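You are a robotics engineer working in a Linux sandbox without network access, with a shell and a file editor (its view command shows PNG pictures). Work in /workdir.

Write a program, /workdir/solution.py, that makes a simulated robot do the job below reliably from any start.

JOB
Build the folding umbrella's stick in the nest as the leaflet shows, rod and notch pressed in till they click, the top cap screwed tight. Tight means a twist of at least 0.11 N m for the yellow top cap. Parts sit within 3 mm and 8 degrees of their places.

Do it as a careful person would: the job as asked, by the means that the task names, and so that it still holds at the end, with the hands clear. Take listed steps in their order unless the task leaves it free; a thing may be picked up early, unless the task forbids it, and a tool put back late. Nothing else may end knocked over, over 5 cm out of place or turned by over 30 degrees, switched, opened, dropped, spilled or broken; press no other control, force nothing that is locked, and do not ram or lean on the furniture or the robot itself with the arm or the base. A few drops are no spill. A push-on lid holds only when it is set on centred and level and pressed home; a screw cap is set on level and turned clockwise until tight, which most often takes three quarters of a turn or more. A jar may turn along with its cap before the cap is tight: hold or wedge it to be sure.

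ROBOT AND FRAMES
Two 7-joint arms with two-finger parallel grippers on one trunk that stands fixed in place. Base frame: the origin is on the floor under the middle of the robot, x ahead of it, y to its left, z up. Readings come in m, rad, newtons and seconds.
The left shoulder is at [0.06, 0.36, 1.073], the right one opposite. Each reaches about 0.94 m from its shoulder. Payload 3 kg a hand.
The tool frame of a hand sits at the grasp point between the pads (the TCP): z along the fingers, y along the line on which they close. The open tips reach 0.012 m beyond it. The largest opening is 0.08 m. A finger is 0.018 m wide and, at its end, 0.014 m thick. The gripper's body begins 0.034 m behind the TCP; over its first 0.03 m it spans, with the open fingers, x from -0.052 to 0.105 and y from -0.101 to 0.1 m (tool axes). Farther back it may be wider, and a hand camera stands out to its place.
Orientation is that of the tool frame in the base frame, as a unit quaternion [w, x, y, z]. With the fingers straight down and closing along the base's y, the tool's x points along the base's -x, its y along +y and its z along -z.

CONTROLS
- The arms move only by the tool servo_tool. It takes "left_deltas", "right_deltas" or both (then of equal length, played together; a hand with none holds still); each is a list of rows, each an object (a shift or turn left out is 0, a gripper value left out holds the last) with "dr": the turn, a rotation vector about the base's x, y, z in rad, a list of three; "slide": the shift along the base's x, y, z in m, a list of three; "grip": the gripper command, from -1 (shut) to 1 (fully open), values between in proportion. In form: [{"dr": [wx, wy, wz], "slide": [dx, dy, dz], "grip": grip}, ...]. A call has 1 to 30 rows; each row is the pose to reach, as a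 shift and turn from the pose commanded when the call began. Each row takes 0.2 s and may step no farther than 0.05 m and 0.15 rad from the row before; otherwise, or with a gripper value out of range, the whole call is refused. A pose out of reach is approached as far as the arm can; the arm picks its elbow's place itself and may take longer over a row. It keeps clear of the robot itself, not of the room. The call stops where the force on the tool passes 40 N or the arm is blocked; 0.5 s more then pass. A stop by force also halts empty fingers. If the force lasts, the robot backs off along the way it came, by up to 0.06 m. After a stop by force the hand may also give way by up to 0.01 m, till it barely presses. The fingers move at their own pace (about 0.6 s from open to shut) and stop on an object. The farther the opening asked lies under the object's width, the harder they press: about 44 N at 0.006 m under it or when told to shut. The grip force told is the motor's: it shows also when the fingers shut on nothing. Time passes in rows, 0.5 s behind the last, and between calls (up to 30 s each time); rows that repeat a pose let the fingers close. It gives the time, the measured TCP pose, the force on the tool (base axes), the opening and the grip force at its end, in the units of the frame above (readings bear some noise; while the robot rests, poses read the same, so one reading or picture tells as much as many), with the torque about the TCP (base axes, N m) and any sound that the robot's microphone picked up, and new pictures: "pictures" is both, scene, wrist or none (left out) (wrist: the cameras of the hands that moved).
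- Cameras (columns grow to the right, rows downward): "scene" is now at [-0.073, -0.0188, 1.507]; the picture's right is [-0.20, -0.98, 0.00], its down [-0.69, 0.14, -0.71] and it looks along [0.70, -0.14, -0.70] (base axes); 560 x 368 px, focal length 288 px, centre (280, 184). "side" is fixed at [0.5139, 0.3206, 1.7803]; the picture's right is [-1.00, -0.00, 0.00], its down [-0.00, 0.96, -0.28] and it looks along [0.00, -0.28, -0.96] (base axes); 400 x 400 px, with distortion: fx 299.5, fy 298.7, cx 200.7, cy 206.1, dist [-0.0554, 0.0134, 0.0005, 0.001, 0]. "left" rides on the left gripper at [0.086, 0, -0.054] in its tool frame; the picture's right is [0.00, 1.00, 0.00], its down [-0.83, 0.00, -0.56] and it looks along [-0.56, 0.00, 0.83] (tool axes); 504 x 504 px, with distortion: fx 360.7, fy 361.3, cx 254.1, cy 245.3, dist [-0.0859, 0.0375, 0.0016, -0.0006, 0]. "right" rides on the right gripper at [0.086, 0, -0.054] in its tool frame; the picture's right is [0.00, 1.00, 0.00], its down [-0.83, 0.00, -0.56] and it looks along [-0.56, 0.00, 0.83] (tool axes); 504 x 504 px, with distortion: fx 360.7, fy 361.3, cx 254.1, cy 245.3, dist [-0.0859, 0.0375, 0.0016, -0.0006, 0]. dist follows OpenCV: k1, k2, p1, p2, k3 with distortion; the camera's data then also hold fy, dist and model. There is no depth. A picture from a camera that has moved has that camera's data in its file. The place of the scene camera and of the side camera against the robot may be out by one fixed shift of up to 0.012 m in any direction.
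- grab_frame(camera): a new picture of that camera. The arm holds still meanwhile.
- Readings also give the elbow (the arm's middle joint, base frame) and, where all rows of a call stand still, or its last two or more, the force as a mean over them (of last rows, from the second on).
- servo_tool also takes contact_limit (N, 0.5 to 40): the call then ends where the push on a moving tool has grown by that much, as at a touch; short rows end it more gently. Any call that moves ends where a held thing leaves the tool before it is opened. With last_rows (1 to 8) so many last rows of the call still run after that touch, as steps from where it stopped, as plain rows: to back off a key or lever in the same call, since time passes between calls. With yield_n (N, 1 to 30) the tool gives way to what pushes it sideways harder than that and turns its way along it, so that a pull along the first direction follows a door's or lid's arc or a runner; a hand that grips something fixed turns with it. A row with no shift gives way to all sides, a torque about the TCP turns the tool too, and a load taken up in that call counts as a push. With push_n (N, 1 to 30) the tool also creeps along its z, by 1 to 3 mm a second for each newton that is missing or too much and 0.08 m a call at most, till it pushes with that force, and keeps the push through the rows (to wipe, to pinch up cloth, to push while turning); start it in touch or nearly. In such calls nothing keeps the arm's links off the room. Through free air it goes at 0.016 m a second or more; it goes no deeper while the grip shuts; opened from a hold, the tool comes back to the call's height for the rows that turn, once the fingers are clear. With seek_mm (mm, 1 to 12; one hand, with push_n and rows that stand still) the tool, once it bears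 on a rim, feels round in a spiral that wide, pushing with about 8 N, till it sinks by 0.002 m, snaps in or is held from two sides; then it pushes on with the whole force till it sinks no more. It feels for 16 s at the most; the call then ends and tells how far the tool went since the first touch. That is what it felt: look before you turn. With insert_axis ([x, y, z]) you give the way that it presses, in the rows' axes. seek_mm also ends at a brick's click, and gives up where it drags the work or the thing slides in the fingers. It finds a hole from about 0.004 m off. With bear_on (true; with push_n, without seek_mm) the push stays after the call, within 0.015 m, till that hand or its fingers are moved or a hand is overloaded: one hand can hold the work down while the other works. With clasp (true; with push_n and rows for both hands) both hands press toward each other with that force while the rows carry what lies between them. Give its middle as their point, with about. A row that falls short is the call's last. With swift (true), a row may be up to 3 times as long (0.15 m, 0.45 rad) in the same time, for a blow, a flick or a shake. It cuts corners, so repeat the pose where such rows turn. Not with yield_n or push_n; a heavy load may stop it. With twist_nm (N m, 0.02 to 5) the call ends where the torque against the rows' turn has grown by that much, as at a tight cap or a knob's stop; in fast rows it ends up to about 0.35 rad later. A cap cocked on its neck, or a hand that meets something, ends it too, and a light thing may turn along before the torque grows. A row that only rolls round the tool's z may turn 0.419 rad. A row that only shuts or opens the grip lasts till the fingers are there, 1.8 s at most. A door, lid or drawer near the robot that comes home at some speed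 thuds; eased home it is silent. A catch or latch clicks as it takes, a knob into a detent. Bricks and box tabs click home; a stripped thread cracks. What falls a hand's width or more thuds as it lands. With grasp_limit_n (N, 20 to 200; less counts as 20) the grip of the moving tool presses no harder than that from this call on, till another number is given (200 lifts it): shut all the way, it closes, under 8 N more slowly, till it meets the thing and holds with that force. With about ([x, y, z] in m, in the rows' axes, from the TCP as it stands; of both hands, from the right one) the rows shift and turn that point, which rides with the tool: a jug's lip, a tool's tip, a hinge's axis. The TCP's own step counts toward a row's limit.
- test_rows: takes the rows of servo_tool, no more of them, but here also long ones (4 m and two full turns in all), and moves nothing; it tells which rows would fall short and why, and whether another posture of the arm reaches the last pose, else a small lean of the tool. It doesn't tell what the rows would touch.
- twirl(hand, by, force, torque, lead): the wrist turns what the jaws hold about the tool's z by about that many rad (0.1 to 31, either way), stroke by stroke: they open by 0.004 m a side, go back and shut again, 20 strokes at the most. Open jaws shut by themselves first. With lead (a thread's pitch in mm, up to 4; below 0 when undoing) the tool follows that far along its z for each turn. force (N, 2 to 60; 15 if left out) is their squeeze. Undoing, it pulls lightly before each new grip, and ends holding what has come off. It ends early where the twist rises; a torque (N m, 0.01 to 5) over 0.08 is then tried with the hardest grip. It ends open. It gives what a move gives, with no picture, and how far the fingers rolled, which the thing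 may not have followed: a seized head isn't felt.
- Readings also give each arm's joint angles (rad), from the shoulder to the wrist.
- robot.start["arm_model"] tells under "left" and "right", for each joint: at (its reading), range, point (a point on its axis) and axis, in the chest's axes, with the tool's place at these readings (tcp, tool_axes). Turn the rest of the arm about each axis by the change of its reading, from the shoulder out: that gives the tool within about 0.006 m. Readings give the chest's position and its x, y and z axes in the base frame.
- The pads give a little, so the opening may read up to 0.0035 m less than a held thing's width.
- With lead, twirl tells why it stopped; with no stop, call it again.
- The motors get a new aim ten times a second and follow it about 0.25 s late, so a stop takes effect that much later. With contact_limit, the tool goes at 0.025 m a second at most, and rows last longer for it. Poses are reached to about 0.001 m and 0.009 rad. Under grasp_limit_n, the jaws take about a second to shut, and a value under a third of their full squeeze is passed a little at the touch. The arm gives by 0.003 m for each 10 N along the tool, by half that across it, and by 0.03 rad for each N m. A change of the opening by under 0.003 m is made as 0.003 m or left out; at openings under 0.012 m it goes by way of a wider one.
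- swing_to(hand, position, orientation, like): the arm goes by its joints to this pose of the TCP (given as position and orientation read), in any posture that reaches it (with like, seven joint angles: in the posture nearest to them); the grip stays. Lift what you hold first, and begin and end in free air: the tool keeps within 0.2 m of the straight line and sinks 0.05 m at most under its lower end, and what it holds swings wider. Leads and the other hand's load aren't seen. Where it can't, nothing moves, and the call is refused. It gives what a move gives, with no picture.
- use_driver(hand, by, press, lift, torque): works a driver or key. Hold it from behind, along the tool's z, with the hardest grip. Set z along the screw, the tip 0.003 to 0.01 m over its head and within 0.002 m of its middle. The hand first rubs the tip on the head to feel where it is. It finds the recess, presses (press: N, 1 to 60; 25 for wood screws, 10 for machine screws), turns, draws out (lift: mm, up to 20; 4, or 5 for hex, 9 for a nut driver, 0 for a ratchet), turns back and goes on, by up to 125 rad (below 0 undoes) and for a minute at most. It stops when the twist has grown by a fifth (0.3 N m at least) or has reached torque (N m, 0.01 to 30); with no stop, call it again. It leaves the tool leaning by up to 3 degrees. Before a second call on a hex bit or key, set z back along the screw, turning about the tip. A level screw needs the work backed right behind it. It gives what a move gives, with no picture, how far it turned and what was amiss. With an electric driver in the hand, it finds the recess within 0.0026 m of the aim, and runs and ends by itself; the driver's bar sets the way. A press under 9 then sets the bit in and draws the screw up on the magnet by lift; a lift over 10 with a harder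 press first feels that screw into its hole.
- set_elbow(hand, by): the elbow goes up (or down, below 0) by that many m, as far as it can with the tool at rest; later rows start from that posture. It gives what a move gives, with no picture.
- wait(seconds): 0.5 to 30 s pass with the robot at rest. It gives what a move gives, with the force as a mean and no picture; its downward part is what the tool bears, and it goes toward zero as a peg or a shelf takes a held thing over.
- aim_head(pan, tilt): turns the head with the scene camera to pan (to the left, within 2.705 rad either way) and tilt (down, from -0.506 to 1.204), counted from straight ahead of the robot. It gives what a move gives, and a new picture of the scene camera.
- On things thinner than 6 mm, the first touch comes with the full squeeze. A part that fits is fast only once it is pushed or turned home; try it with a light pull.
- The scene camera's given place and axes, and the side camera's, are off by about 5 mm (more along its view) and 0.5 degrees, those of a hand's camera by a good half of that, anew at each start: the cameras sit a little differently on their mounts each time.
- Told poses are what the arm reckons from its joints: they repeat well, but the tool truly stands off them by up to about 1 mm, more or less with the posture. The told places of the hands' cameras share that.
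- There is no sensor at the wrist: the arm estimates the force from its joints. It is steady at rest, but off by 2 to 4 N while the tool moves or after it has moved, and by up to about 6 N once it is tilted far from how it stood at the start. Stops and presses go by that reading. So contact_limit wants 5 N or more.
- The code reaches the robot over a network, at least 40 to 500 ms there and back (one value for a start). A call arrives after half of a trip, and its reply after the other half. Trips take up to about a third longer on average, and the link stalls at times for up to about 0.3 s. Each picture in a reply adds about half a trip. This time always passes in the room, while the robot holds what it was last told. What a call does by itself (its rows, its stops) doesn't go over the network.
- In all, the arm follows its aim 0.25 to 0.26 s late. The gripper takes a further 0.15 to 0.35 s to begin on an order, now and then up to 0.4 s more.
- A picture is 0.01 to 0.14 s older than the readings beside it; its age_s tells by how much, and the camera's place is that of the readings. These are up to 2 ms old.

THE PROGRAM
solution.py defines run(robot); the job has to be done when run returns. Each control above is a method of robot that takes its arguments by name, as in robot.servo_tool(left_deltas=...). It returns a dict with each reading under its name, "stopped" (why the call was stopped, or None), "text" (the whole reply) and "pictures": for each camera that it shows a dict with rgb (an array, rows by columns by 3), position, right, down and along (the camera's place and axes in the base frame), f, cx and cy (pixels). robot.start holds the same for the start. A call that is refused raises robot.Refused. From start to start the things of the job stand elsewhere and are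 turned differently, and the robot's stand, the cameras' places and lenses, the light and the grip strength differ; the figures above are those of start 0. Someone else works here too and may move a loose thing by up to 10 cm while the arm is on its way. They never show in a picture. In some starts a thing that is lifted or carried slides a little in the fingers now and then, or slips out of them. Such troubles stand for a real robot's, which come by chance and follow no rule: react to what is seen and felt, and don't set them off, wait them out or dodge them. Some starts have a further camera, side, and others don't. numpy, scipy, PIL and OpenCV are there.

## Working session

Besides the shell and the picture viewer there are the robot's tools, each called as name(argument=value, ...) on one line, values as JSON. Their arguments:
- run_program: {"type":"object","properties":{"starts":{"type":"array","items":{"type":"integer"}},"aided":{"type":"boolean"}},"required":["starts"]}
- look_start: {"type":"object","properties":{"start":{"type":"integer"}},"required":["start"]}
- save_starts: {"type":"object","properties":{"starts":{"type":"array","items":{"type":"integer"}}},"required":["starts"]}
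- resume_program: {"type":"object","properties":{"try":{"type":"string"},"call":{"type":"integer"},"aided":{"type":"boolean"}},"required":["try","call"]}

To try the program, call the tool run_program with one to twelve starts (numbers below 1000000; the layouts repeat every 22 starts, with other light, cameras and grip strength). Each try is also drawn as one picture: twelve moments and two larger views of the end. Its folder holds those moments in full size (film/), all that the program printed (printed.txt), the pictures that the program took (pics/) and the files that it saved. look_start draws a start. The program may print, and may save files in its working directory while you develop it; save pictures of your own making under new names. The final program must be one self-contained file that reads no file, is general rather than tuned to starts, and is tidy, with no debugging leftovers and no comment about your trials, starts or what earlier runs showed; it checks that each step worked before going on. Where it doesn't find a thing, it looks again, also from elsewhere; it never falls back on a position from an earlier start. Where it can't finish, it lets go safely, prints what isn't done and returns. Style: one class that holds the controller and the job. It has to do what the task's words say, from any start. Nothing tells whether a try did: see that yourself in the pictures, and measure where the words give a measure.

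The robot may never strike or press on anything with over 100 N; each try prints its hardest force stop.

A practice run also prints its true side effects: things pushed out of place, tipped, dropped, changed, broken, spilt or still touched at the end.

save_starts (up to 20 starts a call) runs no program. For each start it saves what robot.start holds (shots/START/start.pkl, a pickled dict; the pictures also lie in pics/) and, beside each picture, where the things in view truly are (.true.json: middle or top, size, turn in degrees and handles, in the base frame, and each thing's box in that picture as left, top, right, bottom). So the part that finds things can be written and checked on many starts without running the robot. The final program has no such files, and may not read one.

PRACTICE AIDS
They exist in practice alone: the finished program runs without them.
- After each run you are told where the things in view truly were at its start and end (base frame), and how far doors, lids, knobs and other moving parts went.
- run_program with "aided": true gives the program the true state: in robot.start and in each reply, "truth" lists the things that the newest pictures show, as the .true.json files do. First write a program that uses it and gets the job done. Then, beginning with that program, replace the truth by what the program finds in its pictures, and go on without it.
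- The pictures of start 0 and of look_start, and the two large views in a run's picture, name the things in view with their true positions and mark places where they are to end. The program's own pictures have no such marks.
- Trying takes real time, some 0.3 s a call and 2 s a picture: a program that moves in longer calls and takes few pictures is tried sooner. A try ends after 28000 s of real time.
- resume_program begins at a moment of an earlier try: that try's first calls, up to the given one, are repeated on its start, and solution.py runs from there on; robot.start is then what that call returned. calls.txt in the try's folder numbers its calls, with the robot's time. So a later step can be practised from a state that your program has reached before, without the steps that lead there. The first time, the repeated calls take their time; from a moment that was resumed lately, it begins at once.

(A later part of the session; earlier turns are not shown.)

run_program(starts=[13,16], aided=true)

```text
start 13: the program ran to its end; ended at 516 s after 256 calls; force stops 0; side effects: none; picture: runs/022_start13/film.png
truly, at the start (base frame, m): yellow handle middle [0.636, 0.141, 0.743], turned -4.0 degrees; silver tube middle [0.68, 0.03, 0.784], turned -90.0 degrees; black tube middle [0.68, -0.03, 0.787], turned -90.0 degrees; blue runner middle [0.606, -0.14, 0.738], turned -155.0 degrees; white rosette middle [0.602, -0.03, 0.744], turned -90.0 degrees; thin inner rod middle [0.68, 0.09, 0.792], turned -90.0 degrees; grey notch middle [0.746, -0.117, 0.735], turned 53.0 degrees; yellow top cap middle [0.524, 0.1, 0.728], turned 95.0 degrees; handle nest middle [0.67, 0.23, 0.736], turned -90.0 degrees; stick leaflet middle [0.638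, 0.521, 0.853], turned -90.0 degrees; stick parts board middle [0.64, 0.0, 0.737], turned -90.0 degrees; stretcher middle [0.778, 0.389, 0.721], turned to 0.0 degrees (shut 0.0, open 165.0); stretcher middle [0.796, 0.385, 0.721], turned to 0.0 degrees (shut 0.0, open 165.0); stretcher middle [0.812, 0.381, 0.721], turned to 0.0 degrees (shut 0.0, open 165.0); single notch middle [0.855, 0.22, 0.726], turned -90.0 degrees; stretcher middle [0.83, 0.389, 0.721], turned to 0.0 degrees (shut 0.0, open 165.0)
truly, at the end (base frame, m): yellow handle middle [0.671, 0.229, 0.761], turned 114.0 degrees; silver tube middle [0.68, 0.03, 0.784], turned -90.0 degrees; black tube middle [0.68, -0.03, 0.787], turned -90.0 degrees; blue runner middle [0.606, -0.14, 0.738], turned -155.0 degrees; white rosette middle [0.602, -0.03, 0.744], turned -90.0 degrees; thin inner rod middle [0.619, 0.168, 0.724], turned -93.0 degrees; grey notch middle [0.726, -0.185, 0.735], turned 54.0 degrees; yellow top cap middle [0.524, 0.1, 0.728], turned 95.0 degrees; handle nest middle [0.67, 0.23, 0.736], turned -90.0 degrees; stick parts board middle [0.64, 0.0, 0.737], turned -90.0 degrees; long tie wire middle [0.776, 0.165, 0.72], turned to 0.0 degrees (shut -130.0, open 130.0); long tie wire middle [0.776, 0.149, 0.72], turned to 0.0 degrees (shut -130.0, open 130.0); spare end of the long tie wire middle [0.796, 0.186, 0.72], turned 91.0 degrees; long tie wire middle [0.796, 0.165, 0.72], turned to 0.0 degrees (shut -130.0, open 130.0); spare end of the long tie wire middle [0.777, 0.089, 0.72], turned -89.0 degrees; spare end of the long tie wire middle [0.777, 0.071, 0.72], turned to 0.0 degrees (shut -130.0, open 130.0)
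truly, parts that move: stretcher turns from 0 (shut) to 165 (open) degrees: 0 at the start, 0 to 0 on the way, 0 at the end; stretcher turns from 0 (shut) to 165 (open) degrees: 0 at the start, 0 to 0 on the way, 0 at the end; stretcher turns from 0 (shut) to 165 (open) degrees: 0 at the start, 0 to 0 on the way, 0 at the end; stretcher turns from 0 (shut) to 165 (open) degrees: 0 at the start, 0 to 0 on the way, 0 at the end; handle of the blue end nippers turns from 0 (shut) to 15 (open) degrees: 15 at the start, 15 to 15 on the way, 15 at the end; stretcher turns from 0 (shut) to 165 (open) degrees: 0 at the start, 0 to 0 on the way, 0 at the end; long tie wire turns from -130 (shut) to 130 (open) degrees: 0 at the start, 0 to 0 on the way, 0 at the end; long tie wire turns from -130 (shut) to 130 (open) degrees: 0 at the start, 0 to 0 on the way, 0 at the end
Trying again: the rod is not in the left hand.
Trying again: the rod was not found.
Trying again: no hand can get at the rod.
Trying again: no hand can get at the rod.
Trying again: no hand can get at the rod.
Trying again: no hand can get at the rod.
Trying again: no hand can get at the rod.
Trying again: no hand can get at the rod.
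FAILED the rod could not be put on

start 16: the program ran to its end; ended at 638 s after 269 calls; force stops 0; side effects: none; picture: runs/022_start16/film.png
truly, at the start (base frame, m): yellow handle middle [0.757, -0.062, 0.743], turned -71.0 degrees; silver tube middle [0.695, -0.051, 0.784], turned -82.0 degrees; black tube middle [0.704, -0.111, 0.787], turned -82.0 degrees; blue runner middle [0.66, -0.225, 0.738], turned -10.0 degrees; white rosette middle [0.627, -0.122, 0.744], turned -82.0 degrees; thin inner rod middle [0.686, 0.008, 0.792], turned -82.0 degrees; grey notch middle [0.519, -0.223, 0.735], turned 172.0 degrees; yellow top cap middle [0.548, -0.074, 0.728], turned -87.0 degrees; handle nest middle [0.67, 0.13, 0.736], turned -90.0 degrees; stick parts board middle [0.66, -0.087, 0.737], turned -82.0 degrees; stretcher middle [0.778, 0.289, 0.721], turned to 0.0 degrees (shut 0.0, open 165.0); stick leaflet middle [0.631, 0.459, 0.853], turned -94.0 degrees; stretcher middle [0.796, 0.285, 0.721], turned to 0.0 degrees (shut 0.0, open 165.0); stretcher middle [0.812, 0.281, 0.721], turned to 0.0 degrees (shut 0.0, open 165.0); single notch middle [0.855, 0.12, 0.726], turned -90.0 degrees; single notch middle [0.855, 0.075, 0.726], turned -75.0 degrees
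truly, at the end (base frame, m): yellow handle middle [0.671, 0.13, 0.761], turned -170.0 degrees; silver tube middle [0.695, -0.051, 0.784], turned -82.0 degrees; black tube middle [0.704, -0.111, 0.787], turned -82.0 degrees; blue runner middle [0.66, -0.225, 0.738], turned -10.0 degrees; white rosette middle [0.627, -0.122, 0.744], turned -82.0 degrees; thin inner rod middle [0.614, 0.067, 0.724], turned -99.0 degrees; grey notch middle [0.519, -0.223, 0.735], turned 172.0 degrees; yellow top cap middle [0.548, -0.074, 0.728], turned -87.0 degrees; stretcher middle [0.812, 0.281, 0.721], turned to 0.0 degrees (shut 0.0, open 165.0); stretcher middle [0.796, 0.285, 0.721], turned to 0.0 degrees (shut 0.0, open 165.0); stretcher middle [0.83, 0.289, 0.721], turned to 0.0 degrees (shut 0.0, open 165.0); stretcher middle [0.846, 0.285, 0.721], turned to 0.0 degrees (shut 0.0, open 165.0); stretcher middle [0.778, 0.289, 0.721], turned to 0.0 degrees (shut 0.0, open 165.0); stretcher middle [0.864, 0.281, 0.721], turned to 0.0 degrees (shut 0.0, open 165.0); stretcher middle [0.88, 0.289, 0.721], turned to 0.0 degrees (shut 0.0, open 165.0); stretcher middle [0.898, 0.285, 0.721], turned to 0.0 degrees (shut 0.0, open 165.0)
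truly, parts that move: stretcher turns from 0 (shut) to 165 (open) degrees: 0 at the start, 0 to 0 on the way, 0 at the end; stretcher turns from 0 (shut) to 165 (open) degrees: 0 at the start, 0 to 0 on the way, 0 at the end; stretcher turns from 0 (shut) to 165 (open) degrees: 0 at the start, 0 to 0 on the way, 0 at the end; handle of the blue end nippers turns from 0 (shut) to 15 (open) degrees: 15 at the start, 15 to 15 on the way, 15 at the end; stretcher turns from 0 (shut) to 165 (open) degrees: 0 at the start, 0 to 0 on the way, 0 at the end; stretcher turns from 0 (shut) to 165 (open) degrees: 0 at the start, 0 to 0 on the way, 0 at the end; stretcher turns from 0 (shut) to 165 (open) degrees: 0 at the start, 0 to 0 on the way, 0 at the end; desk fan vanes turns from 0 (shut) to 180 (open) degrees: 0 at the start, 0 to 0 on the way, 0 at the end
Trying again: the handle is no longer where it was.
Trying again: the left arm was stopped: stopped (right hand): the held thing left the tool; the commanded pose is now the measured one.
Trying again: the rod is not in the left hand.
Trying again: no hand can get at the rod.
Trying again: no hand can get at the rod.
Trying again: no hand can get at the rod.
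Trying again: no hand can get at the rod.
Trying again: no hand can get at the rod.
Trying again: no hand can get at the rod.
Trying again: no hand can get at the rod.
FAILED the rod could not be put on
```

```bash
cd /workdir && ls && wc -l src/* tools/* && cat src/00_head.py src/10_helpers.py src/12_shapes.py src/15_class.py
```

```text
core.py
pics
runs
shots
solution.py
src
start0
tools
v
    47 src/00_head.py
    69 src/10_helpers.py
   164 src/12_shapes.py
    44 src/15_class.py
   123 src/20_arm.py
   137 src/30_move.py
   184 src/40_see.py
   219 src/50_find.py
   149 src/60_look.py
   167 src/70_grasp.py
   222 src/80_job.py
    48 tools/base.py
    22 tools/bias.py
    50 tools/collect.py
     8 tools/data.py
     6 tools/dbg.py
    98 tools/dev.py
    40 tools/dims.py
     9 tools/ed.py
    23 tools/exp.py
     8 tools/fits.py
     3 tools/lg.sh
     1 tools/mk.sh
    18 tools/mont.py
    28 tools/off.py
     9 tools/ov.py
    26 tools/plans.py
    38 tools/st.py
  1960 total
"""Builds the folding umbrella's stick in its nest, in the order of the leaflet.

Every part is a solid of revolution. It is found by its colour, and its pose is measured by laying
its outline over the edges in the hand cameras' pictures. Grasps, views and paths are chosen with a
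model of the arms and of what stands on the bench. While one hand holds a part over the stick, the
other looks on from the side; at the end it holds the notch while the cap is screwed on.

Lengths are in m and angles in rad, but the tables of shapes are in mm.
"""
import itertools
from types import SimpleNamespace as Record

import cv2
import numpy as np
from scipy.spatial.distance import cdist
from scipy.spatial.transform import Rotation

MM = 0.001
X, Y, Z = np.eye(3)
OTHER = {"left": "right", "right": "left"}
SIDE = {"left": 1.0, "right": -1.0}
WIDE_OPEN = 0.08
SAFE_HEIGHT = 0.99  # the hands stay above this till the bench has been seen
SPARE_OPENING = 0.010  # the fingers pass a part with this much more than its width
APPROACH = 0.05  # a hand takes its last look from this far over a part
HOVER = 0.014  # a part is lined up this far over the one that it goes onto
CAP_GRIP = 0.0135  # height of the turning hand's TCP over the cap's foot
SKIRT_GRIP = 0.001  # the middle of the holding hand's pads is this far under the notch's foot
TWIRL_OPENING = 0.04  # the fingers open this far between strokes on the cap
PITCH = 0.001  # of the cap's thread
TIGHT = 0.16  # the twist to which the cap is screwed, N m
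OVERVIEW = {"left": [(0.58, 0.02), (0.66, 0.24)], "right": [(0.72, -0.08), (0.56, -0.18), (0.68, -0.32)]}

# Boxes round the hand in tool axes: x, y and z from and to, then the room to keep round each.
# A finger's y counts from the face of its pad.
FINGER_BOXES = MM * np.array([(-9, 9, 0, 14.5, -5, 12, 0.5),
                              (-10, 10, 8, 20, -14, -5, 2),
                              (-10.5, 10.5, 12, 26.5, -34, -14, 2)])
HAND_BOXES = MM * np.array([(-20, 20, -103, 103, -56, -34, 4),
                            (-30, 30, -104, 104, -100, -56, 4),
                            (-52, -26, -18, 18, -78, -43, 4),
                            (68, 106, -16, 16, -80, -46, 4),
                            (25, 72, -7, 7, -100, -68, 4),
                            (-45, 45, -90, 90, -156, -100, 4)])
FINGER_TIP = 0.012
PAD_MIDDLE = np.array([0.0, 0.0, 3.5 * MM])
JOINT_LEVER = np.array([1.0, 1.0, 0.8, 0.8, 0.5, 0.5, 0.3])  # how much each joint's turn moves the hand


def unit(v):
    return v / np.linalg.norm(v, axis=-1, keepdims=True)


def turn(rotvec):
    """Rotation matrices for rotation vectors."""
    return Rotation.from_rotvec(np.array(rotvec, float)).as_matrix()


def turn_between(R_from, R_to):
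    """Rotation vectors, in base axes, that take one orientation to another."""
    return Rotation.from_matrix(R_to @ np.swapaxes(R_from, -1, -2)).as_rotvec()


def axes_from(z, y):
    """Orientations with the given z, and their y as near to the given one as can be."""
    z, y = np.broadcast_arrays(unit(np.asarray(z, float)), np.asarray(y, float))
    x = unit(np.cross(y, z))
    return np.stack([x, np.cross(z, x), z], -1)


def axes_along(z):
    """Some orientation with the given z."""
    return axes_from(z, np.eye(3)[np.argmin(np.abs(z))])


def bearing(azimuth, elevation=0.0):
    """Unit vectors of the given azimuths and elevations."""
    azimuth, elevation = np.broadcast_arrays(azimuth, elevation)
    return np.stack([np.cos(azimuth) * np.cos(elevation), np.sin(azimuth) * np.cos(elevation),
                     np.sin(elevation)], -1)


def angle_between(a, b):
    return np.arccos(np.clip(np.sum(unit(a) * unit(b), -1), -1, 1))


def rotated(R, v):
    """Each vector turned by its own matrix."""
    return (R @ np.asarray(v)[..., None])[..., 0]


def grid(*values):
    """All combinations of the values, as one array for each argument."""
    return [a.ravel() for a in np.meshgrid(*values, indexing="ij")]


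def spaced(low, high, step):
    return np.linspace(low, high, int(np.ceil(abs(high - low) / step)) + 1)


def balls(centres, radius):
    """Balls as rows of x, y, z and radius."""
    return np.column_stack([centres, np.broadcast_to(radius, len(centres))])


def hand_boxes(opening):
    finger = FINGER_BOXES + np.array([0, 0, 1, 1, 0, 0, 0]) * opening / 2
    mirrored = finger[:, [0, 1, 3, 2, 4, 5, 6]] * [1, 1, -1, -1, 1, 1, 1]
    return np.vstack([finger, mirrored, HAND_BOXES])


def box_skin(box, step):
    """Points on the faces of a box."""
    low, high = box[0:6:2], box[1:6:2]
    points = np.column_stack(grid(*[spaced(a, b, step) for a, b in zip(low, high)]))
    return points[np.any((points == low) | (points == high), 1)]


def circle_marks(radius, z, x=0.0, y=0.0):
    """Points round a level circle, each with its step to the next."""
    count = int(np.clip(2 * np.pi * radius / (1.5 * MM), 12, 64))
    outward = radius * bearing((np.arange(count) + 0.5) * 2 * np.pi / count)
    return np.hstack([outward + [x, y, z], np.cross(Z, outward) * 2 * np.pi / count])


def line_marks(corners, step=2 * MM):
    """Points along a chain of straight edges, each with its step to the next."""
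    marks = []
    for a, b in zip(corners, corners[1:]):
        count = int(np.ceil(np.linalg.norm(b - a) / step))
        along = np.tile((b - a) / count, (count, 1))
        marks.append(np.hstack([a + along * (np.arange(count)[:, None] + 0.5), along]))
    return np.vstack(marks)


def lathe(profile, x=0.0, y=0.0):
    """Points all over the solid that a profile (radius, height) sweeps round an upright axis."""
    closed = np.array([(0, profile[0][1]), *profile, (0, profile[-1][1])])
    dense = np.vstack([np.linspace(a, b, int(np.linalg.norm(b - a) / (4 * MM)) + 2)[1:]
                       for a, b in zip(closed, closed[1:])])
    return np.vstack([r * bearing(spaced(0, 2 * np.pi, 4.5 * MM / max(r, MM))[1:]) + [x, y, z] for r, z in dense])


def shape(profile=(), circles=(), lines=(), line_step=2, posts=(), cover=()):
    """A shape, all in mm: its profile (radius, height), further circles and straight edges to be
    seen, and posts (radius, height, x, y) and balls that belong to it."""
    profile = np.array(profile, float).reshape(-1, 2) * MM
    marks = [circle_marks(*circle) for circle in [*profile, *(np.array(c) * MM for c in circles)]]
    marks += [line_marks(np.array(corners) * MM, line_step * MM) for corners in lines]
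    bands = np.array([(*a, *b) for a, b in zip(profile, profile[1:]) if b[1] > a[1]]).reshape(-1, 4)
    skins = [lathe([(r, 0), (r, z)], x, y) for r, z, x, y in np.reshape(posts, (-1, 4)) * MM]
    skins += [lathe(profile)] if len(profile) else []
    cover = np.vstack([np.reshape(cover, (-1, 4)) * MM] + [balls(skin, 0.0) for skin in skins])
    return Record(marks=np.vstack(marks), bands=bands, cover=cover, height=profile[:, 1].max(initial=0),
                  radius=profile[:, 0].max(initial=0))


def rectangle(x, y):
    return [(x, y, 0), (-x, y, 0), (-x, -y, 0), (x, -y, 0), (x, y, 0)]


def slab(x, y):
    """Small balls over a level rectangle."""
    return balls(np.column_stack(grid(spaced(1 - x, x - 1, 4.5), spaced(1 - y, y - 1, 4.5), [-0.7])), 1.0)


def a_frame():
    """Balls over the leaflet's stand: small ones at its near end, large ones farther along."""
    cover = []
    for ys, step in (([-207], 8), (spaced(-190, 190, 25), 22)):
        for z in spaced(0, 265, step):
            xs = spaced(-96.5 + 150.5 * z / 265, 96.5 - 40 * z / 265, step)
            cover.append(balls(np.column_stack(grid(xs if step < 10 else xs[[0, -1]], ys, [z])), step))
    return np.vstack(cover)


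SHAPES = {
    "handle": shape([(15, 0), (16, 1.3), (16, 44.8), (15.2, 46)], [(5, 46)]),
    "rod": shape([(3.5, 0), (3.5, 120)]),
    "silver tube": shape([(6.7, 0), (6.7, 7), (5, 7), (5, 104)], [(3.9, 0), (3.9, 104)]),
    "black tube": shape([(8.7, 0), (8.7, 7.3), (6.6, 7.3), (6.6, 110)], [(5.5, 0), (5.5, 110)]),
    "runner": shape([(10.4, 0), (10.4, 26.2), (15.5, 26.2), (15.5, 36)], [(7, 0), (7, 36)]),
    "notch": shape([(9.8, 0), (9.8, 10), (15.5, 10), (15.5, 18), (2.5, 18), (2.5, 30)], [(7, 0)]),
    "rosette": shape([(18.6, 0), (18.6, 4)], [(3.9, 0), (3.9, 4)]),
    "cap": shape([(12.4, 0), (12.4, 12), (9.6, 16.8)], [(3, 0)]),
    "nest": shape([(23.5, 0), (23.5, 14)], [(17, 13.4)], [rectangle(45, 55)], 4, cover=slab(45, 55)),
    "board": shape([], [(23, 5.5, -38, 90), (17, 5.5, -38, 90), (10.5, 22, 40, 90)], [rectangle(75, 125)], 6,
                   [(23, 6, -38, 90), (10.5, 22, 40, 90), (6, 8, -38, 30), (6, 14, -38, -30), (6, 13, -38, -90),
                    (6, 10, 40, -90)], slab(75, 125)),
    "leaflet": shape(lines=[[(-96.5, 0, 0), (-96.5, -210, 0), (54, -210, 265), (54, 0, 265)],
                            [(-96.5, -210, 0), (96.5, -210, 0)]], line_step=8, cover=a_frame()),
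    "pads": shape(lines=[[(x, side * y, z) for x, y, z in edge] for side in (1, -1)
                         for edge in ([(8.8, 41, 8.8), (8.8, 49, 8.8)], [(8.8, 49.6, 8), (8.8, 49.6, -5.5)],
                                      [(8, 49, -6.3), (-8, 49, -6.3)], [(-8.8, 41, -6.3), (-8.8, 48, -6.3)])],
                  line_step=0.7),
}


def body(name, p, axis=Z, R=None):
    """A shape at a pose: p is the middle of its foot, and the z of R is its axis."""
    R = axes_from(axis, Y if abs(axis[1]) < 0.9 else X) if R is None else R
    return Record(name=name, shape=SHAPES[name], p=np.array(p, float), R=R)


def carried(thing, p, R):
    """The body, given in a frame that stands at p, R, in the frame round it."""
    return body(thing.name, p + R @ thing.p, R=R @ thing.R)


def seen_from(thing, p, R):
    """The body in the frame that stands at p, R."""
    return body(thing.name, (thing.p - p) @ R, R=R.T @ thing.R)


def on_axis(thing, share):
    """The point at that share of the body's height."""
    return thing.p + share * thing.shape.height * thing.R[:, 2]


def flipped(thing):
    return body(thing.name, on_axis(thing, 1), -thing.R[:, 2])


def cover_of(thing):
    """The balls that cover a body."""
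    return balls(thing.shape.cover[:, :3] @ thing.R.T + thing.p, thing.shape.cover[:, 3])


def freedom(slides=(), turns=()):
    """Ways in which a pose may be off, as rows of shift and turn of one standard deviation."""
    return np.array([(*v, 0, 0, 0) for v in slides] + [(0, 0, 0, *v) for v in turns]).reshape(-1, 6)


# Ranges of redness, blueness and lightness, counted from those of the bench's wood.
COLOURS = {"wood": [(-0.1, 0.12), (-0.2, 0.16), (-1.0, 0.6)],
           "yellow": [(-0.2, 0.3), (-3.0, -0.3), (-1.8, 0.6)],
           "blue": [(-2.0, -0.4), (0.52, 3.0), (-1.8, 0.6)],
           "grey": [(-0.3, -0.14), (0.2, 0.44), (-1.0, 0.33)],
           "slate": [(-0.45, -0.29), (0.28, 0.5), (-0.8, 0.2)],
           "white": [(-0.3, -0.12), (0.16, 0.38), (0.25, 1.2)],
           "black": [(-0.25, 0.1), (0.02, 0.4), (-3.0, -0.7)]}
WORK_AREA = (0.42, 1.08), (-0.56, 0.45)
REVERSIBLE = ("rod", "rosette")
BOARD_TOP, NEST_TOP = 12 * MM, 18 * MM
ON_BOARD = {"rod": MM * np.array([40, 90, 0]), "silver tube": MM * np.array([40, 30, 0]),
            "black tube": MM * np.array([40, -30, 0]), "rosette": MM * np.array([-38, -30, 10])}


def part(onto, seat, width, grips, colour=None, core=0, span=0, hole=0, clicks=False, let_go=None):
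    """A part, all in mm.

    It goes onto another one, with its foot at seat over the nest's plate, and is let go there or at
    let_go. It is held where it has that width, at one of the heights in grips. Seen from any side, its
    colour covers the radius core and ends within span. A blind hole is in its top (1) or foot (-1).
    """
    return Record(onto=onto, seat=seat * MM, let_go=(let_go or seat) * MM, width=width * MM, clicks=clicks,
                  grips=np.array(grips) * MM, colour=colour, core=core * MM, span=span * MM, hole=hole)


PARTS = {
    "handle": part("nest", 0, 32, (30, 35, 39, 43), "yellow", 15, 32, hole=1),
    "rod": part("handle", 24, 7, (92, 100, 108, 114, 75), clicks=True),
    "silver tube": part("rod", 46, 10, (76, 84, 92, 98, 60)),
    "black tube": part("silver tube", 53, 13.2, (82, 90, 98, 104, 65)),
    "runner": part("black tube", 60, 31, (31, 34), "blue", 11, 27, let_go=100),
    "notch": part("black tube", 153, 31, (14, 17, 11), "grey", 10, 22, clicks=True),
    "rosette": part("notch", 171, 37.2, (2, 5, 8, 9.5), "white", 14, 21),
    "cap": part("notch", 179, 24.8, (9.5, 12, 7, 14, 4), "yellow", 9, 16, hole=-1),
}


def stack(names):
    """The shape of the nest with these parts in their places."""
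    layers = [(SHAPES["nest"], 0.0)] + [(SHAPES[name], PARTS[name].seat) for name in names]
    return Record(marks=np.vstack([form.marks + [0, 0, z, 0, 0, 0] for form, z in layers]),
                  bands=np.vstack([form.bands + [0, z, 0, z] for form, z in layers]),
                  height=max(form.height + z for form, z in layers), radius=SHAPES["nest"].radius)


SHAPES.update({count: stack(list(PARTS)[:count]) for count in range(len(PARTS) + 1)})


class Trouble(Exception):
    """A step did not work out."""


class StickBuilder:
    """The controller of both arms, and the job."""

    def __init__(self, robot):
        self.robot = robot
        self.state = dict(robot.start)
        self.arms = {hand: self.read_arm_model(hand) for hand in OTHER}
        for hand, arm in self.arms.items():
            aside = np.array([[0.44, 0.42 * SIDE[hand], 1.10]])
            arm.rest = self.solve(hand, aside, axes_from(-Z, bearing(2.2))[None])[0][0]
        self.bench = SAFE_HEIGHT
        self.clutter = np.array([[0.0, 0.0, -1.0, 0.0]])
        self.bare_wood = np.zeros((0, 3))
        self.first_views = []
        self.bodies = {}
        self.done = []
        self.held = {hand: None for hand in OTHER}
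        self.random = np.random.default_rng(0)

    # ---------------------------------------------------------------- readings

    def call(self, control, **arguments):
        reply = getattr(self.robot, control)(**arguments)
        self.state.update(reply)
        return reply

    def pose(self, hand):
        w, x, y, z = self.state[hand + "_orientation"]
        return np.array(self.state[hand + "_position"]), Rotation.from_quat([x, y, z, w]).as_matrix()

    def joints(self, hand):
        return np.array(self.state[hand + "_joint angles"])

    def opening(self, hand):
        return self.state[hand + "_opening"]

    def force(self, hand):
        return np.array(self.state[hand + "_ft_force"])
```

```bash
cd /workdir && cat src/20_arm.py src/30_move.py
```

```text
    # ---------------------------------------------------------------- model of the arms

    def read_arm_model(self, hand):
        """The arm's joints and its camera's mount, in the base frame."""
        told = self.state["arm_model"][hand]
        chest, chest_axes = np.array(self.state["chest position"]), np.array(self.state["chest axes"])
        limits = np.array(told["range"], float)
        limits[3, 0] = 0.52  # the arm is at full stretch here; the elbow is not to pass it
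        axis = unit(np.array(told["axis"]) @ chest_axes)
        tool = np.array(told["tool_axes"]) @ chest_axes
        picture = self.state["pictures"].get(hand) or self.robot.grab_frame(camera=hand)["pictures"][hand]
        p, R = self.pose(hand)
        return Record(at=np.array(told["at"]), low=limits[:, 0], high=limits[:, 1], axis=axis,
                      cross=np.array([np.cross(np.eye(3), a) for a in axis]),
                      point=np.array(told["point"]) @ chest_axes + chest,
                      tcp=np.array(told["tcp"]) @ chest_axes + chest, tool=axes_from(tool[2], tool[1]),
                      eye=(picture["position"] - p) @ R, eye_error=np.zeros(3), trail=[],
                      eye_axes=R.T @ axes_from(picture["along"], picture["down"]))

    def chain(self, hand, q):
        """Joint points, joint axes, TCP and tool axes for rows of joint angles."""
        arm = self.arms[hand]
        R, shift = np.tile(np.eye(3), (len(q), 1, 1)), 0.0
        points, axes = [], []
        for j, K in enumerate(arm.cross):
            points.append(R @ arm.point[j] + shift)
            axes.append(R @ arm.axis[j])
            angle = (q[:, j] - arm.at[j])[:, None, None]
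            R = R @ (np.eye(3) + np.sin(angle) * K + (1 - np.cos(angle)) * (K @ K))
            shift = points[-1] - R @ arm.point[j]
        return np.stack(points, 1), np.stack(axes, 1), R @ arm.tcp + shift, R @ arm.tool

    def first_guess(self, hand, p, R):
        """Elbow-up postures toward tool poses, with the last joint turned to suit."""
        arm = self.arms[hand]
        wrist = p - 0.2 * R[:, :, 2] - arm.point[0]
        q = np.tile([0.0, 0.3, 0.0, 1.8, 0.0, 1.05, 0.0], (len(p), 1))
        q[:, 0] = np.arctan2(wrist[:, 1], wrist[:, 0]) * -SIDE[hand]
        rest = np.swapaxes(self.chain(hand, q)[3], 1, 2) @ R
        roll = -SIDE[hand] * np.arctan2(rest[:, 1, 0] - rest[:, 0, 1], rest[:, 0, 0] + rest[:, 1, 1])
        middle = (arm.low[6] + arm.high[6]) / 2
        q[:, 6] = (roll - middle + np.pi) % (2 * np.pi) - np.pi + middle
        return np.clip(q, arm.low, arm.high)

    def solve(self, hand, p, R, q=None):
        """Postures for rows of tool poses, and their strain (infinite where a pose isn't reached).

        With postures q to begin from, the joints move as little as they can, as under servo_tool.
        """
        arm = self.arms[hand]
        free = q is None
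        q = self.first_guess(hand, p, R) if free else np.broadcast_to(q, (len(p), 7))
        middle, half = (arm.low + arm.high) / 2, (arm.high - arm.low) / 2
        for left in range(45 if free else 16, -1, -1):
            points, axes, tcp, tool = self.chain(hand, q)
            miss = np.hstack([p - tcp, 0.2 * turn_between(tool, R)])
            J = np.concatenate([np.cross(axes, tcp[:, None] - points), 0.2 * axes], 2).transpose(0, 2, 1)
            if left:
                inverse = np.linalg.solve(J @ J.transpose(0, 2, 1) + 1e-4 * np.eye(6), J).transpose(0, 2, 1)
                pull = np.zeros_like(q)
                if free and left > 10:
                    pull = -0.5 * ((q - middle) / half) ** 7 - q * [0, 0, 0.12, 0, 0.03, 0, 0]
                    pull[:, 3] = 0
                step = pull + rotated(inverse, miss - rotated(J, pull))
                step /= np.maximum(1, np.abs(step).max(1, keepdims=True) / 0.3)
                q = np.clip(q + step, arm.low, arm.high)
        room = np.minimum(q - arm.low, arm.high - q)
        strain = np.sum(np.maximum(0, 1 - room / 0.45) ** 2, 1) * 3 + 0.1 * np.abs(q[:, 2])
        strain += np.maximum(0, 1 - np.linalg.svd(J, compute_uv=False)[:, -1] / 0.05) ** 2 * 2
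        return q, np.where((np.linalg.norm(miss, axis=1) < 0.001) & (room.min(1) > 0.04), strain, np.inf)

    def arm_balls(self, hand, points, axes):
        """Balls round upper arm, forearm and wrist: centres for each posture, and radii."""
        shoulder, elbow, wrist, flange = points[:, 1], points[:, 3], points[:, 5], points[:, 6]
        fore, bulge, tool = (-SIDE[hand] * axes[:, j] for j in (4, 5, 6))  # the left arm is mirrored
        cover = [((shoulder + elbow) / 2, 0.09), (elbow, 0.10), (wrist - 0.29 * fore, 0.085),
                 (wrist - 0.21 * fore, 0.07), (wrist - 0.14 * fore + 0.06 * bulge, 0.06),
                 (wrist - 0.07 * fore + 0.08 * bulge, 0.055), (wrist + 0.075 * bulge, 0.068), (wrist, 0.065),
                 (flange - 0.08 * tool, 0.055), (flange - 0.04 * tool, 0.055)]
        return np.stack([centre for centre, _ in cover], 1), np.array([radius for _, radius in cover])

    def arm_as_obstacle(self, hand, q=None, opening=None):
        """An arm as balls, as it stands or in a given posture."""
        points, axes, tcp, tool = self.chain(hand, np.array([self.joints(hand) if q is None else q]))
        centres, radii = self.arm_balls(hand, points, axes)
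        boxes = hand_boxes(self.opening(hand) if opening is None else opening)
        skin = np.vstack([box_skin(box, 0.015) for box in boxes])
        return np.vstack([balls(centres[0], radii + 0.01), balls(skin @ tool[0].T + tcp[0], 0.003)])

    def hand_clearance(self, p, R, opening, world, load=None):
        """Free room round the hand, and round the balls of its load, for rows of tool poses."""
        boxes = hand_boxes(opening)
        middle, half = (boxes[:, 0:6:2] + boxes[:, 1:6:2]) / 2, (boxes[:, 1:6:2] - boxes[:, 0:6:2]) / 2
        lowest = p[:, 2:] + R[:, 2] @ middle.T - np.abs(R[:, 2]) @ half.T - boxes[:, 6]
        room = np.minimum(lowest.min(1) - self.bench, 0.06)
        rows = np.flatnonzero(room > -0.005)
        pose, ball = np.nonzero(cdist((p - 0.04 * R[:, :, 2])[rows], world[:, :3]) - world[:, 3] < 0.18)
        pose, radius = rows[pose], world[ball, 3]
        near = np.einsum("nij,ni->nj", R[pose], world[ball, :3] - p[pose])
        if load is not None:
            room = np.minimum(room, (p[:, 2:] + R[:, 2] @ load[:, :3].T - load[:, 3]).min(1) - self.bench)
            np.minimum.at(room, pose, (cdist(near, load[:, :3]) - load[:, 3]).min(1, initial=np.inf) - radius)
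        across, along = np.abs(near[:, 0]) - radius, near[:, 2] - radius
        close = (along < -0.004) | ((along < 0.04) & (across < 0.04))
        near, pose, radius = near[close], pose[close], radius[close]
        gap = np.full(len(near), np.inf)
        for centre, size, margin in zip(middle, half, boxes[:, 6]) if len(near) else ():
            out = np.abs(near - centre) - size
            inside = np.minimum(np.maximum(np.maximum(out[:, 0], out[:, 1]), out[:, 2]), 0)
            out = np.maximum(out, 0)
            gap = np.minimum(gap, np.sqrt(np.einsum("ni,ni->n", out, out)) + inside - margin)
        np.minimum.at(room, pose, gap - radius)
        return room

    def clearance(self, hand, q, opening, world, load=None):
        """Free room round the whole arm for rows of joint angles."""
        points, axes, tcp, tool = self.chain(hand, q)
        centres, radii = self.arm_balls(hand, points, axes)
        gap = (cdist(centres.reshape(-1, 3), world[:, :3]) - world[:, 3]).min(1).reshape(len(q), -1)
        gap = np.minimum(gap, centres[:, :, 2] - self.bench) - radii
        trunk = np.minimum(tcp[:, 0], centres[:, 6:, 0].min(1)) - 0.24
        return np.minimum(np.minimum(gap.min(1), trunk), self.hand_clearance(tcp, tool, opening, world, load))

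    # ---------------------------------------------------------------- moves

    def world(self, hand=None, without=()):
        """Balls round what stands on the bench and, for a hand, round the other arm."""
        known = [cover_of(thing) for name, thing in self.bodies.items() if name not in without]
        return np.vstack([self.clutter, *known] + ([self.arm_as_obstacle(OTHER[hand])] if hand else []))

    def load(self, hand):
        """Balls over what the hand holds, in tool axes."""
        return self.held[hand] and balls(cover_of(self.held[hand])[::3, :3], 3 * MM)

    def shift(self, hand, slide=np.zeros(3), twist=np.zeros(3), step=0.02, opening=None, **options):
        """Shifts and turns the tool along a straight line from where it was last sent."""
        count = max(np.linalg.norm(slide) / step, np.linalg.norm(twist) / 0.1)
        count = int(np.clip(np.ceil(count), 1, 29))
        shares = [(i + 1) / count for i in range(count)] + [1.0]
        rows = [{"slide": (share * slide).tolist(), "dr": (share * twist).tolist()} for share in shares]
        if opening is not None:
            rows[0]["grip"] = float(np.clip(2 * opening / WIDE_OPEN - 1, -1, 1))
        return self.call("servo_tool", **{hand + "_deltas": rows}, **options)

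    def glide(self, hand, p, R=None, **options):
        """Goes straight to a pose."""
        now, axes = self.pose(hand)
        return self.shift(hand, p - now, np.zeros(3) if R is None else turn_between(axes, R), **options)

    def set_fingers(self, hand, opening):
        return self.shift(hand, opening=opening)

    def stopovers(self, hand, q, count):
        """Postures that lead from this one up, back or inward, and count more that are picked at random."""
        arm, (_, _, tcp, tool) = self.arms[hand], self.chain(hand, q[None])
        ways = np.array([Z, unit((arm.point[0] - tcp[0]) * [1, 1, 0]), -tool[0, :, 2]])
        usual = [(0.04, 0, 0), (0.09, 0, 0), (0.15, 0.02, 0), (0.22, 0.05, 0), (0.3, 0.08, 0), (0, 0, 0.08),
                 (0.12, 0.05, 0.1), (0.02, 0.1, 0), (0.14, 0.16, 0)]
        shifts = np.vstack([usual, self.random.normal((0.06, 0.12, 0.06), 0.08, (count, 3))]) @ ways
        shifts[len(usual):] += self.random.normal(0, 0.03, (count, 3))
        out = self.solve(hand, tcp + shifts, np.repeat(tool, len(shifts), 0), q)[0]
        farther = out[len(usual):] + self.random.random((count, 1)) * (arm.rest - out[len(usual):])
        farther += self.random.normal(0, 0.15, farther.shape)
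        return np.vstack([out, np.clip(farther, arm.low + 0.1, arm.high - 0.1)])

    def route(self, hand, goal):
        """A short chain of postures that leads to the goal with room to spare, if one is found."""
        surroundings = self.opening(hand), self.world(hand), self.load(hand)
        ends = np.array([self.joints(hand), goal])
        end_points, end_room = self.chain(hand, ends)[2], self.clearance(hand, ends, *surroundings)

        def spare(q):
            away = cdist(self.chain(hand, q)[2], end_points)
            wanted = np.minimum((end_room - 0.002 + 0.3 * away).min(1), 0.025)
            return self.clearance(hand, q, *surroundings) - wanted

        def clear(a, b):
            q = a + np.outer(spaced(0, 1, 0.035 / max(np.abs((b - a) * JOINT_LEVER).max(), 0.035)), b - a)
            return all(spare(some).min() >= -slack for some in (q[len(q) // 8::4], q))

        def joined(tree, stop):
            chain = min(tree, key=lambda chain: np.linalg.norm((chain[-1] - stop) * JOINT_LEVER))
            if clear(chain[-1], stop):
                tree.append(chain + [stop])
                return tree[-1]

        def shortened(chain):
            far = next((k for k in range(len(chain) - 1, 1, -1) if clear(chain[0], chain[k])), 1)
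            return [(chain[0], chain[far])] + (shortened(chain[far:]) if far < len(chain) - 1 else [])

        arm, trees = self.arms[hand], ([[ends[0]]], [[ends[1]]])
        for count, slack in ((0, 0.0), (12, 0.0), (25, 0.0), (25, 0.005), (25, 0.01)):
            stops = np.vstack([goal, arm.rest, *arm.trail, *[self.stopovers(hand, q, count) for q in ends]])
            stops = stops[spare(stops) >= -slack]
            for stop in stops[np.argsort(cdist(stops * JOINT_LEVER, ends * JOINT_LEVER).sum(1))]:
                out, back = (joined(tree, stop) for tree in trees)
                if out and back:
                    return shortened(out + back[-2::-1])
        return None

    def travel(self, hand, goal):
        legs = self.route(hand, goal)
        if not legs:
            raise Trouble(f"the {hand} arm has no clear way")
        self.follow(hand, legs)

    def follow(self, hand, legs):
        """Takes the arm from posture to posture, in swings short enough to stay on the checked way."""
        self.arms[hand].trail = [a for a, _ in legs]
        for a, b in legs:
            reach = np.abs((b - a) * JOINT_LEVER).max()
            if reach < 0.005:
                continue
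            for share in spaced(0, 1, 0.7 / reach)[1:]:
                q = a + share * (b - a)
                _, _, tcp, tool = self.chain(hand, q[None])
                x, y, z, w = Rotation.from_matrix(tool[0]).as_quat().tolist()
                try:
                    reply = self.call("swing_to", hand=hand, position=tcp[0].tolist(), orientation=[w, x, y, z],
                                      like=q.tolist())
                except self.robot.Refused:
                    reply = self.glide(hand, tcp[0], tool[0], step=0.04)
                if reply["stopped"]:
                    raise Trouble(f"the {hand} arm was stopped: {reply['stopped']}")

    def park(self, hand):
        rest = self.arms[hand].rest
        if np.linalg.norm(self.pose(hand)[0] - self.chain(hand, rest[None])[2][0]) > 0.02:
            legs = self.route(hand, rest)
            if not legs:
                self.travel(OTHER[hand], self.arms[OTHER[hand]].rest)
            self.follow(hand, legs) if legs else self.travel(hand, rest)

    def aim_camera(self, hand, eyes, target, price=0.0, margin=0.02, also=()):
        """Points the hand's camera at the target from one of the places. Tells whether it could.

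        Each place has its price. The arm keeps the margin from all things and from further balls.
        """
        arm, world = self.arms[hand], np.vstack([self.world(hand), *also])
        index, roll = grid(np.arange(len(eyes)), np.arange(12) * np.pi / 6)
        R = axes_from((target - eyes)[index], -Z + 0.01 * X) @ turn(np.outer(roll, Z)) @ arm.eye_axes.T
        p, price = eyes[index] - R @ arm.eye, np.broadcast_to(price, len(eyes))[index]
        order = np.array([k for k in np.argsort(price) if R[k, 2, 2] < 0.1])
        options = []
        for batch in np.array_split(order, len(order) // 60 + 1):
            if options and price[batch[0]] > min(cost for cost, _ in options) - 0.6:
                break
            batch = batch[self.hand_clearance(p[batch], R[batch], WIDE_OPEN, world) > margin]
            if len(batch):
                q, cost = self.solve(hand, p[batch], R[batch])
                cost += price[batch] + 0.25 * np.linalg.norm((q - self.joints(hand)) * JOINT_LEVER, axis=1)
                good = np.isfinite(cost) & (self.clearance(hand, q, WIDE_OPEN, world) > margin)
                options += zip(cost[good], q[good])
        for _, q in sorted(options, key=lambda option: option[0])[:4]:
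            legs = self.route(hand, q)
            if legs:
                self.follow(hand, legs)
                return True
        return False
```

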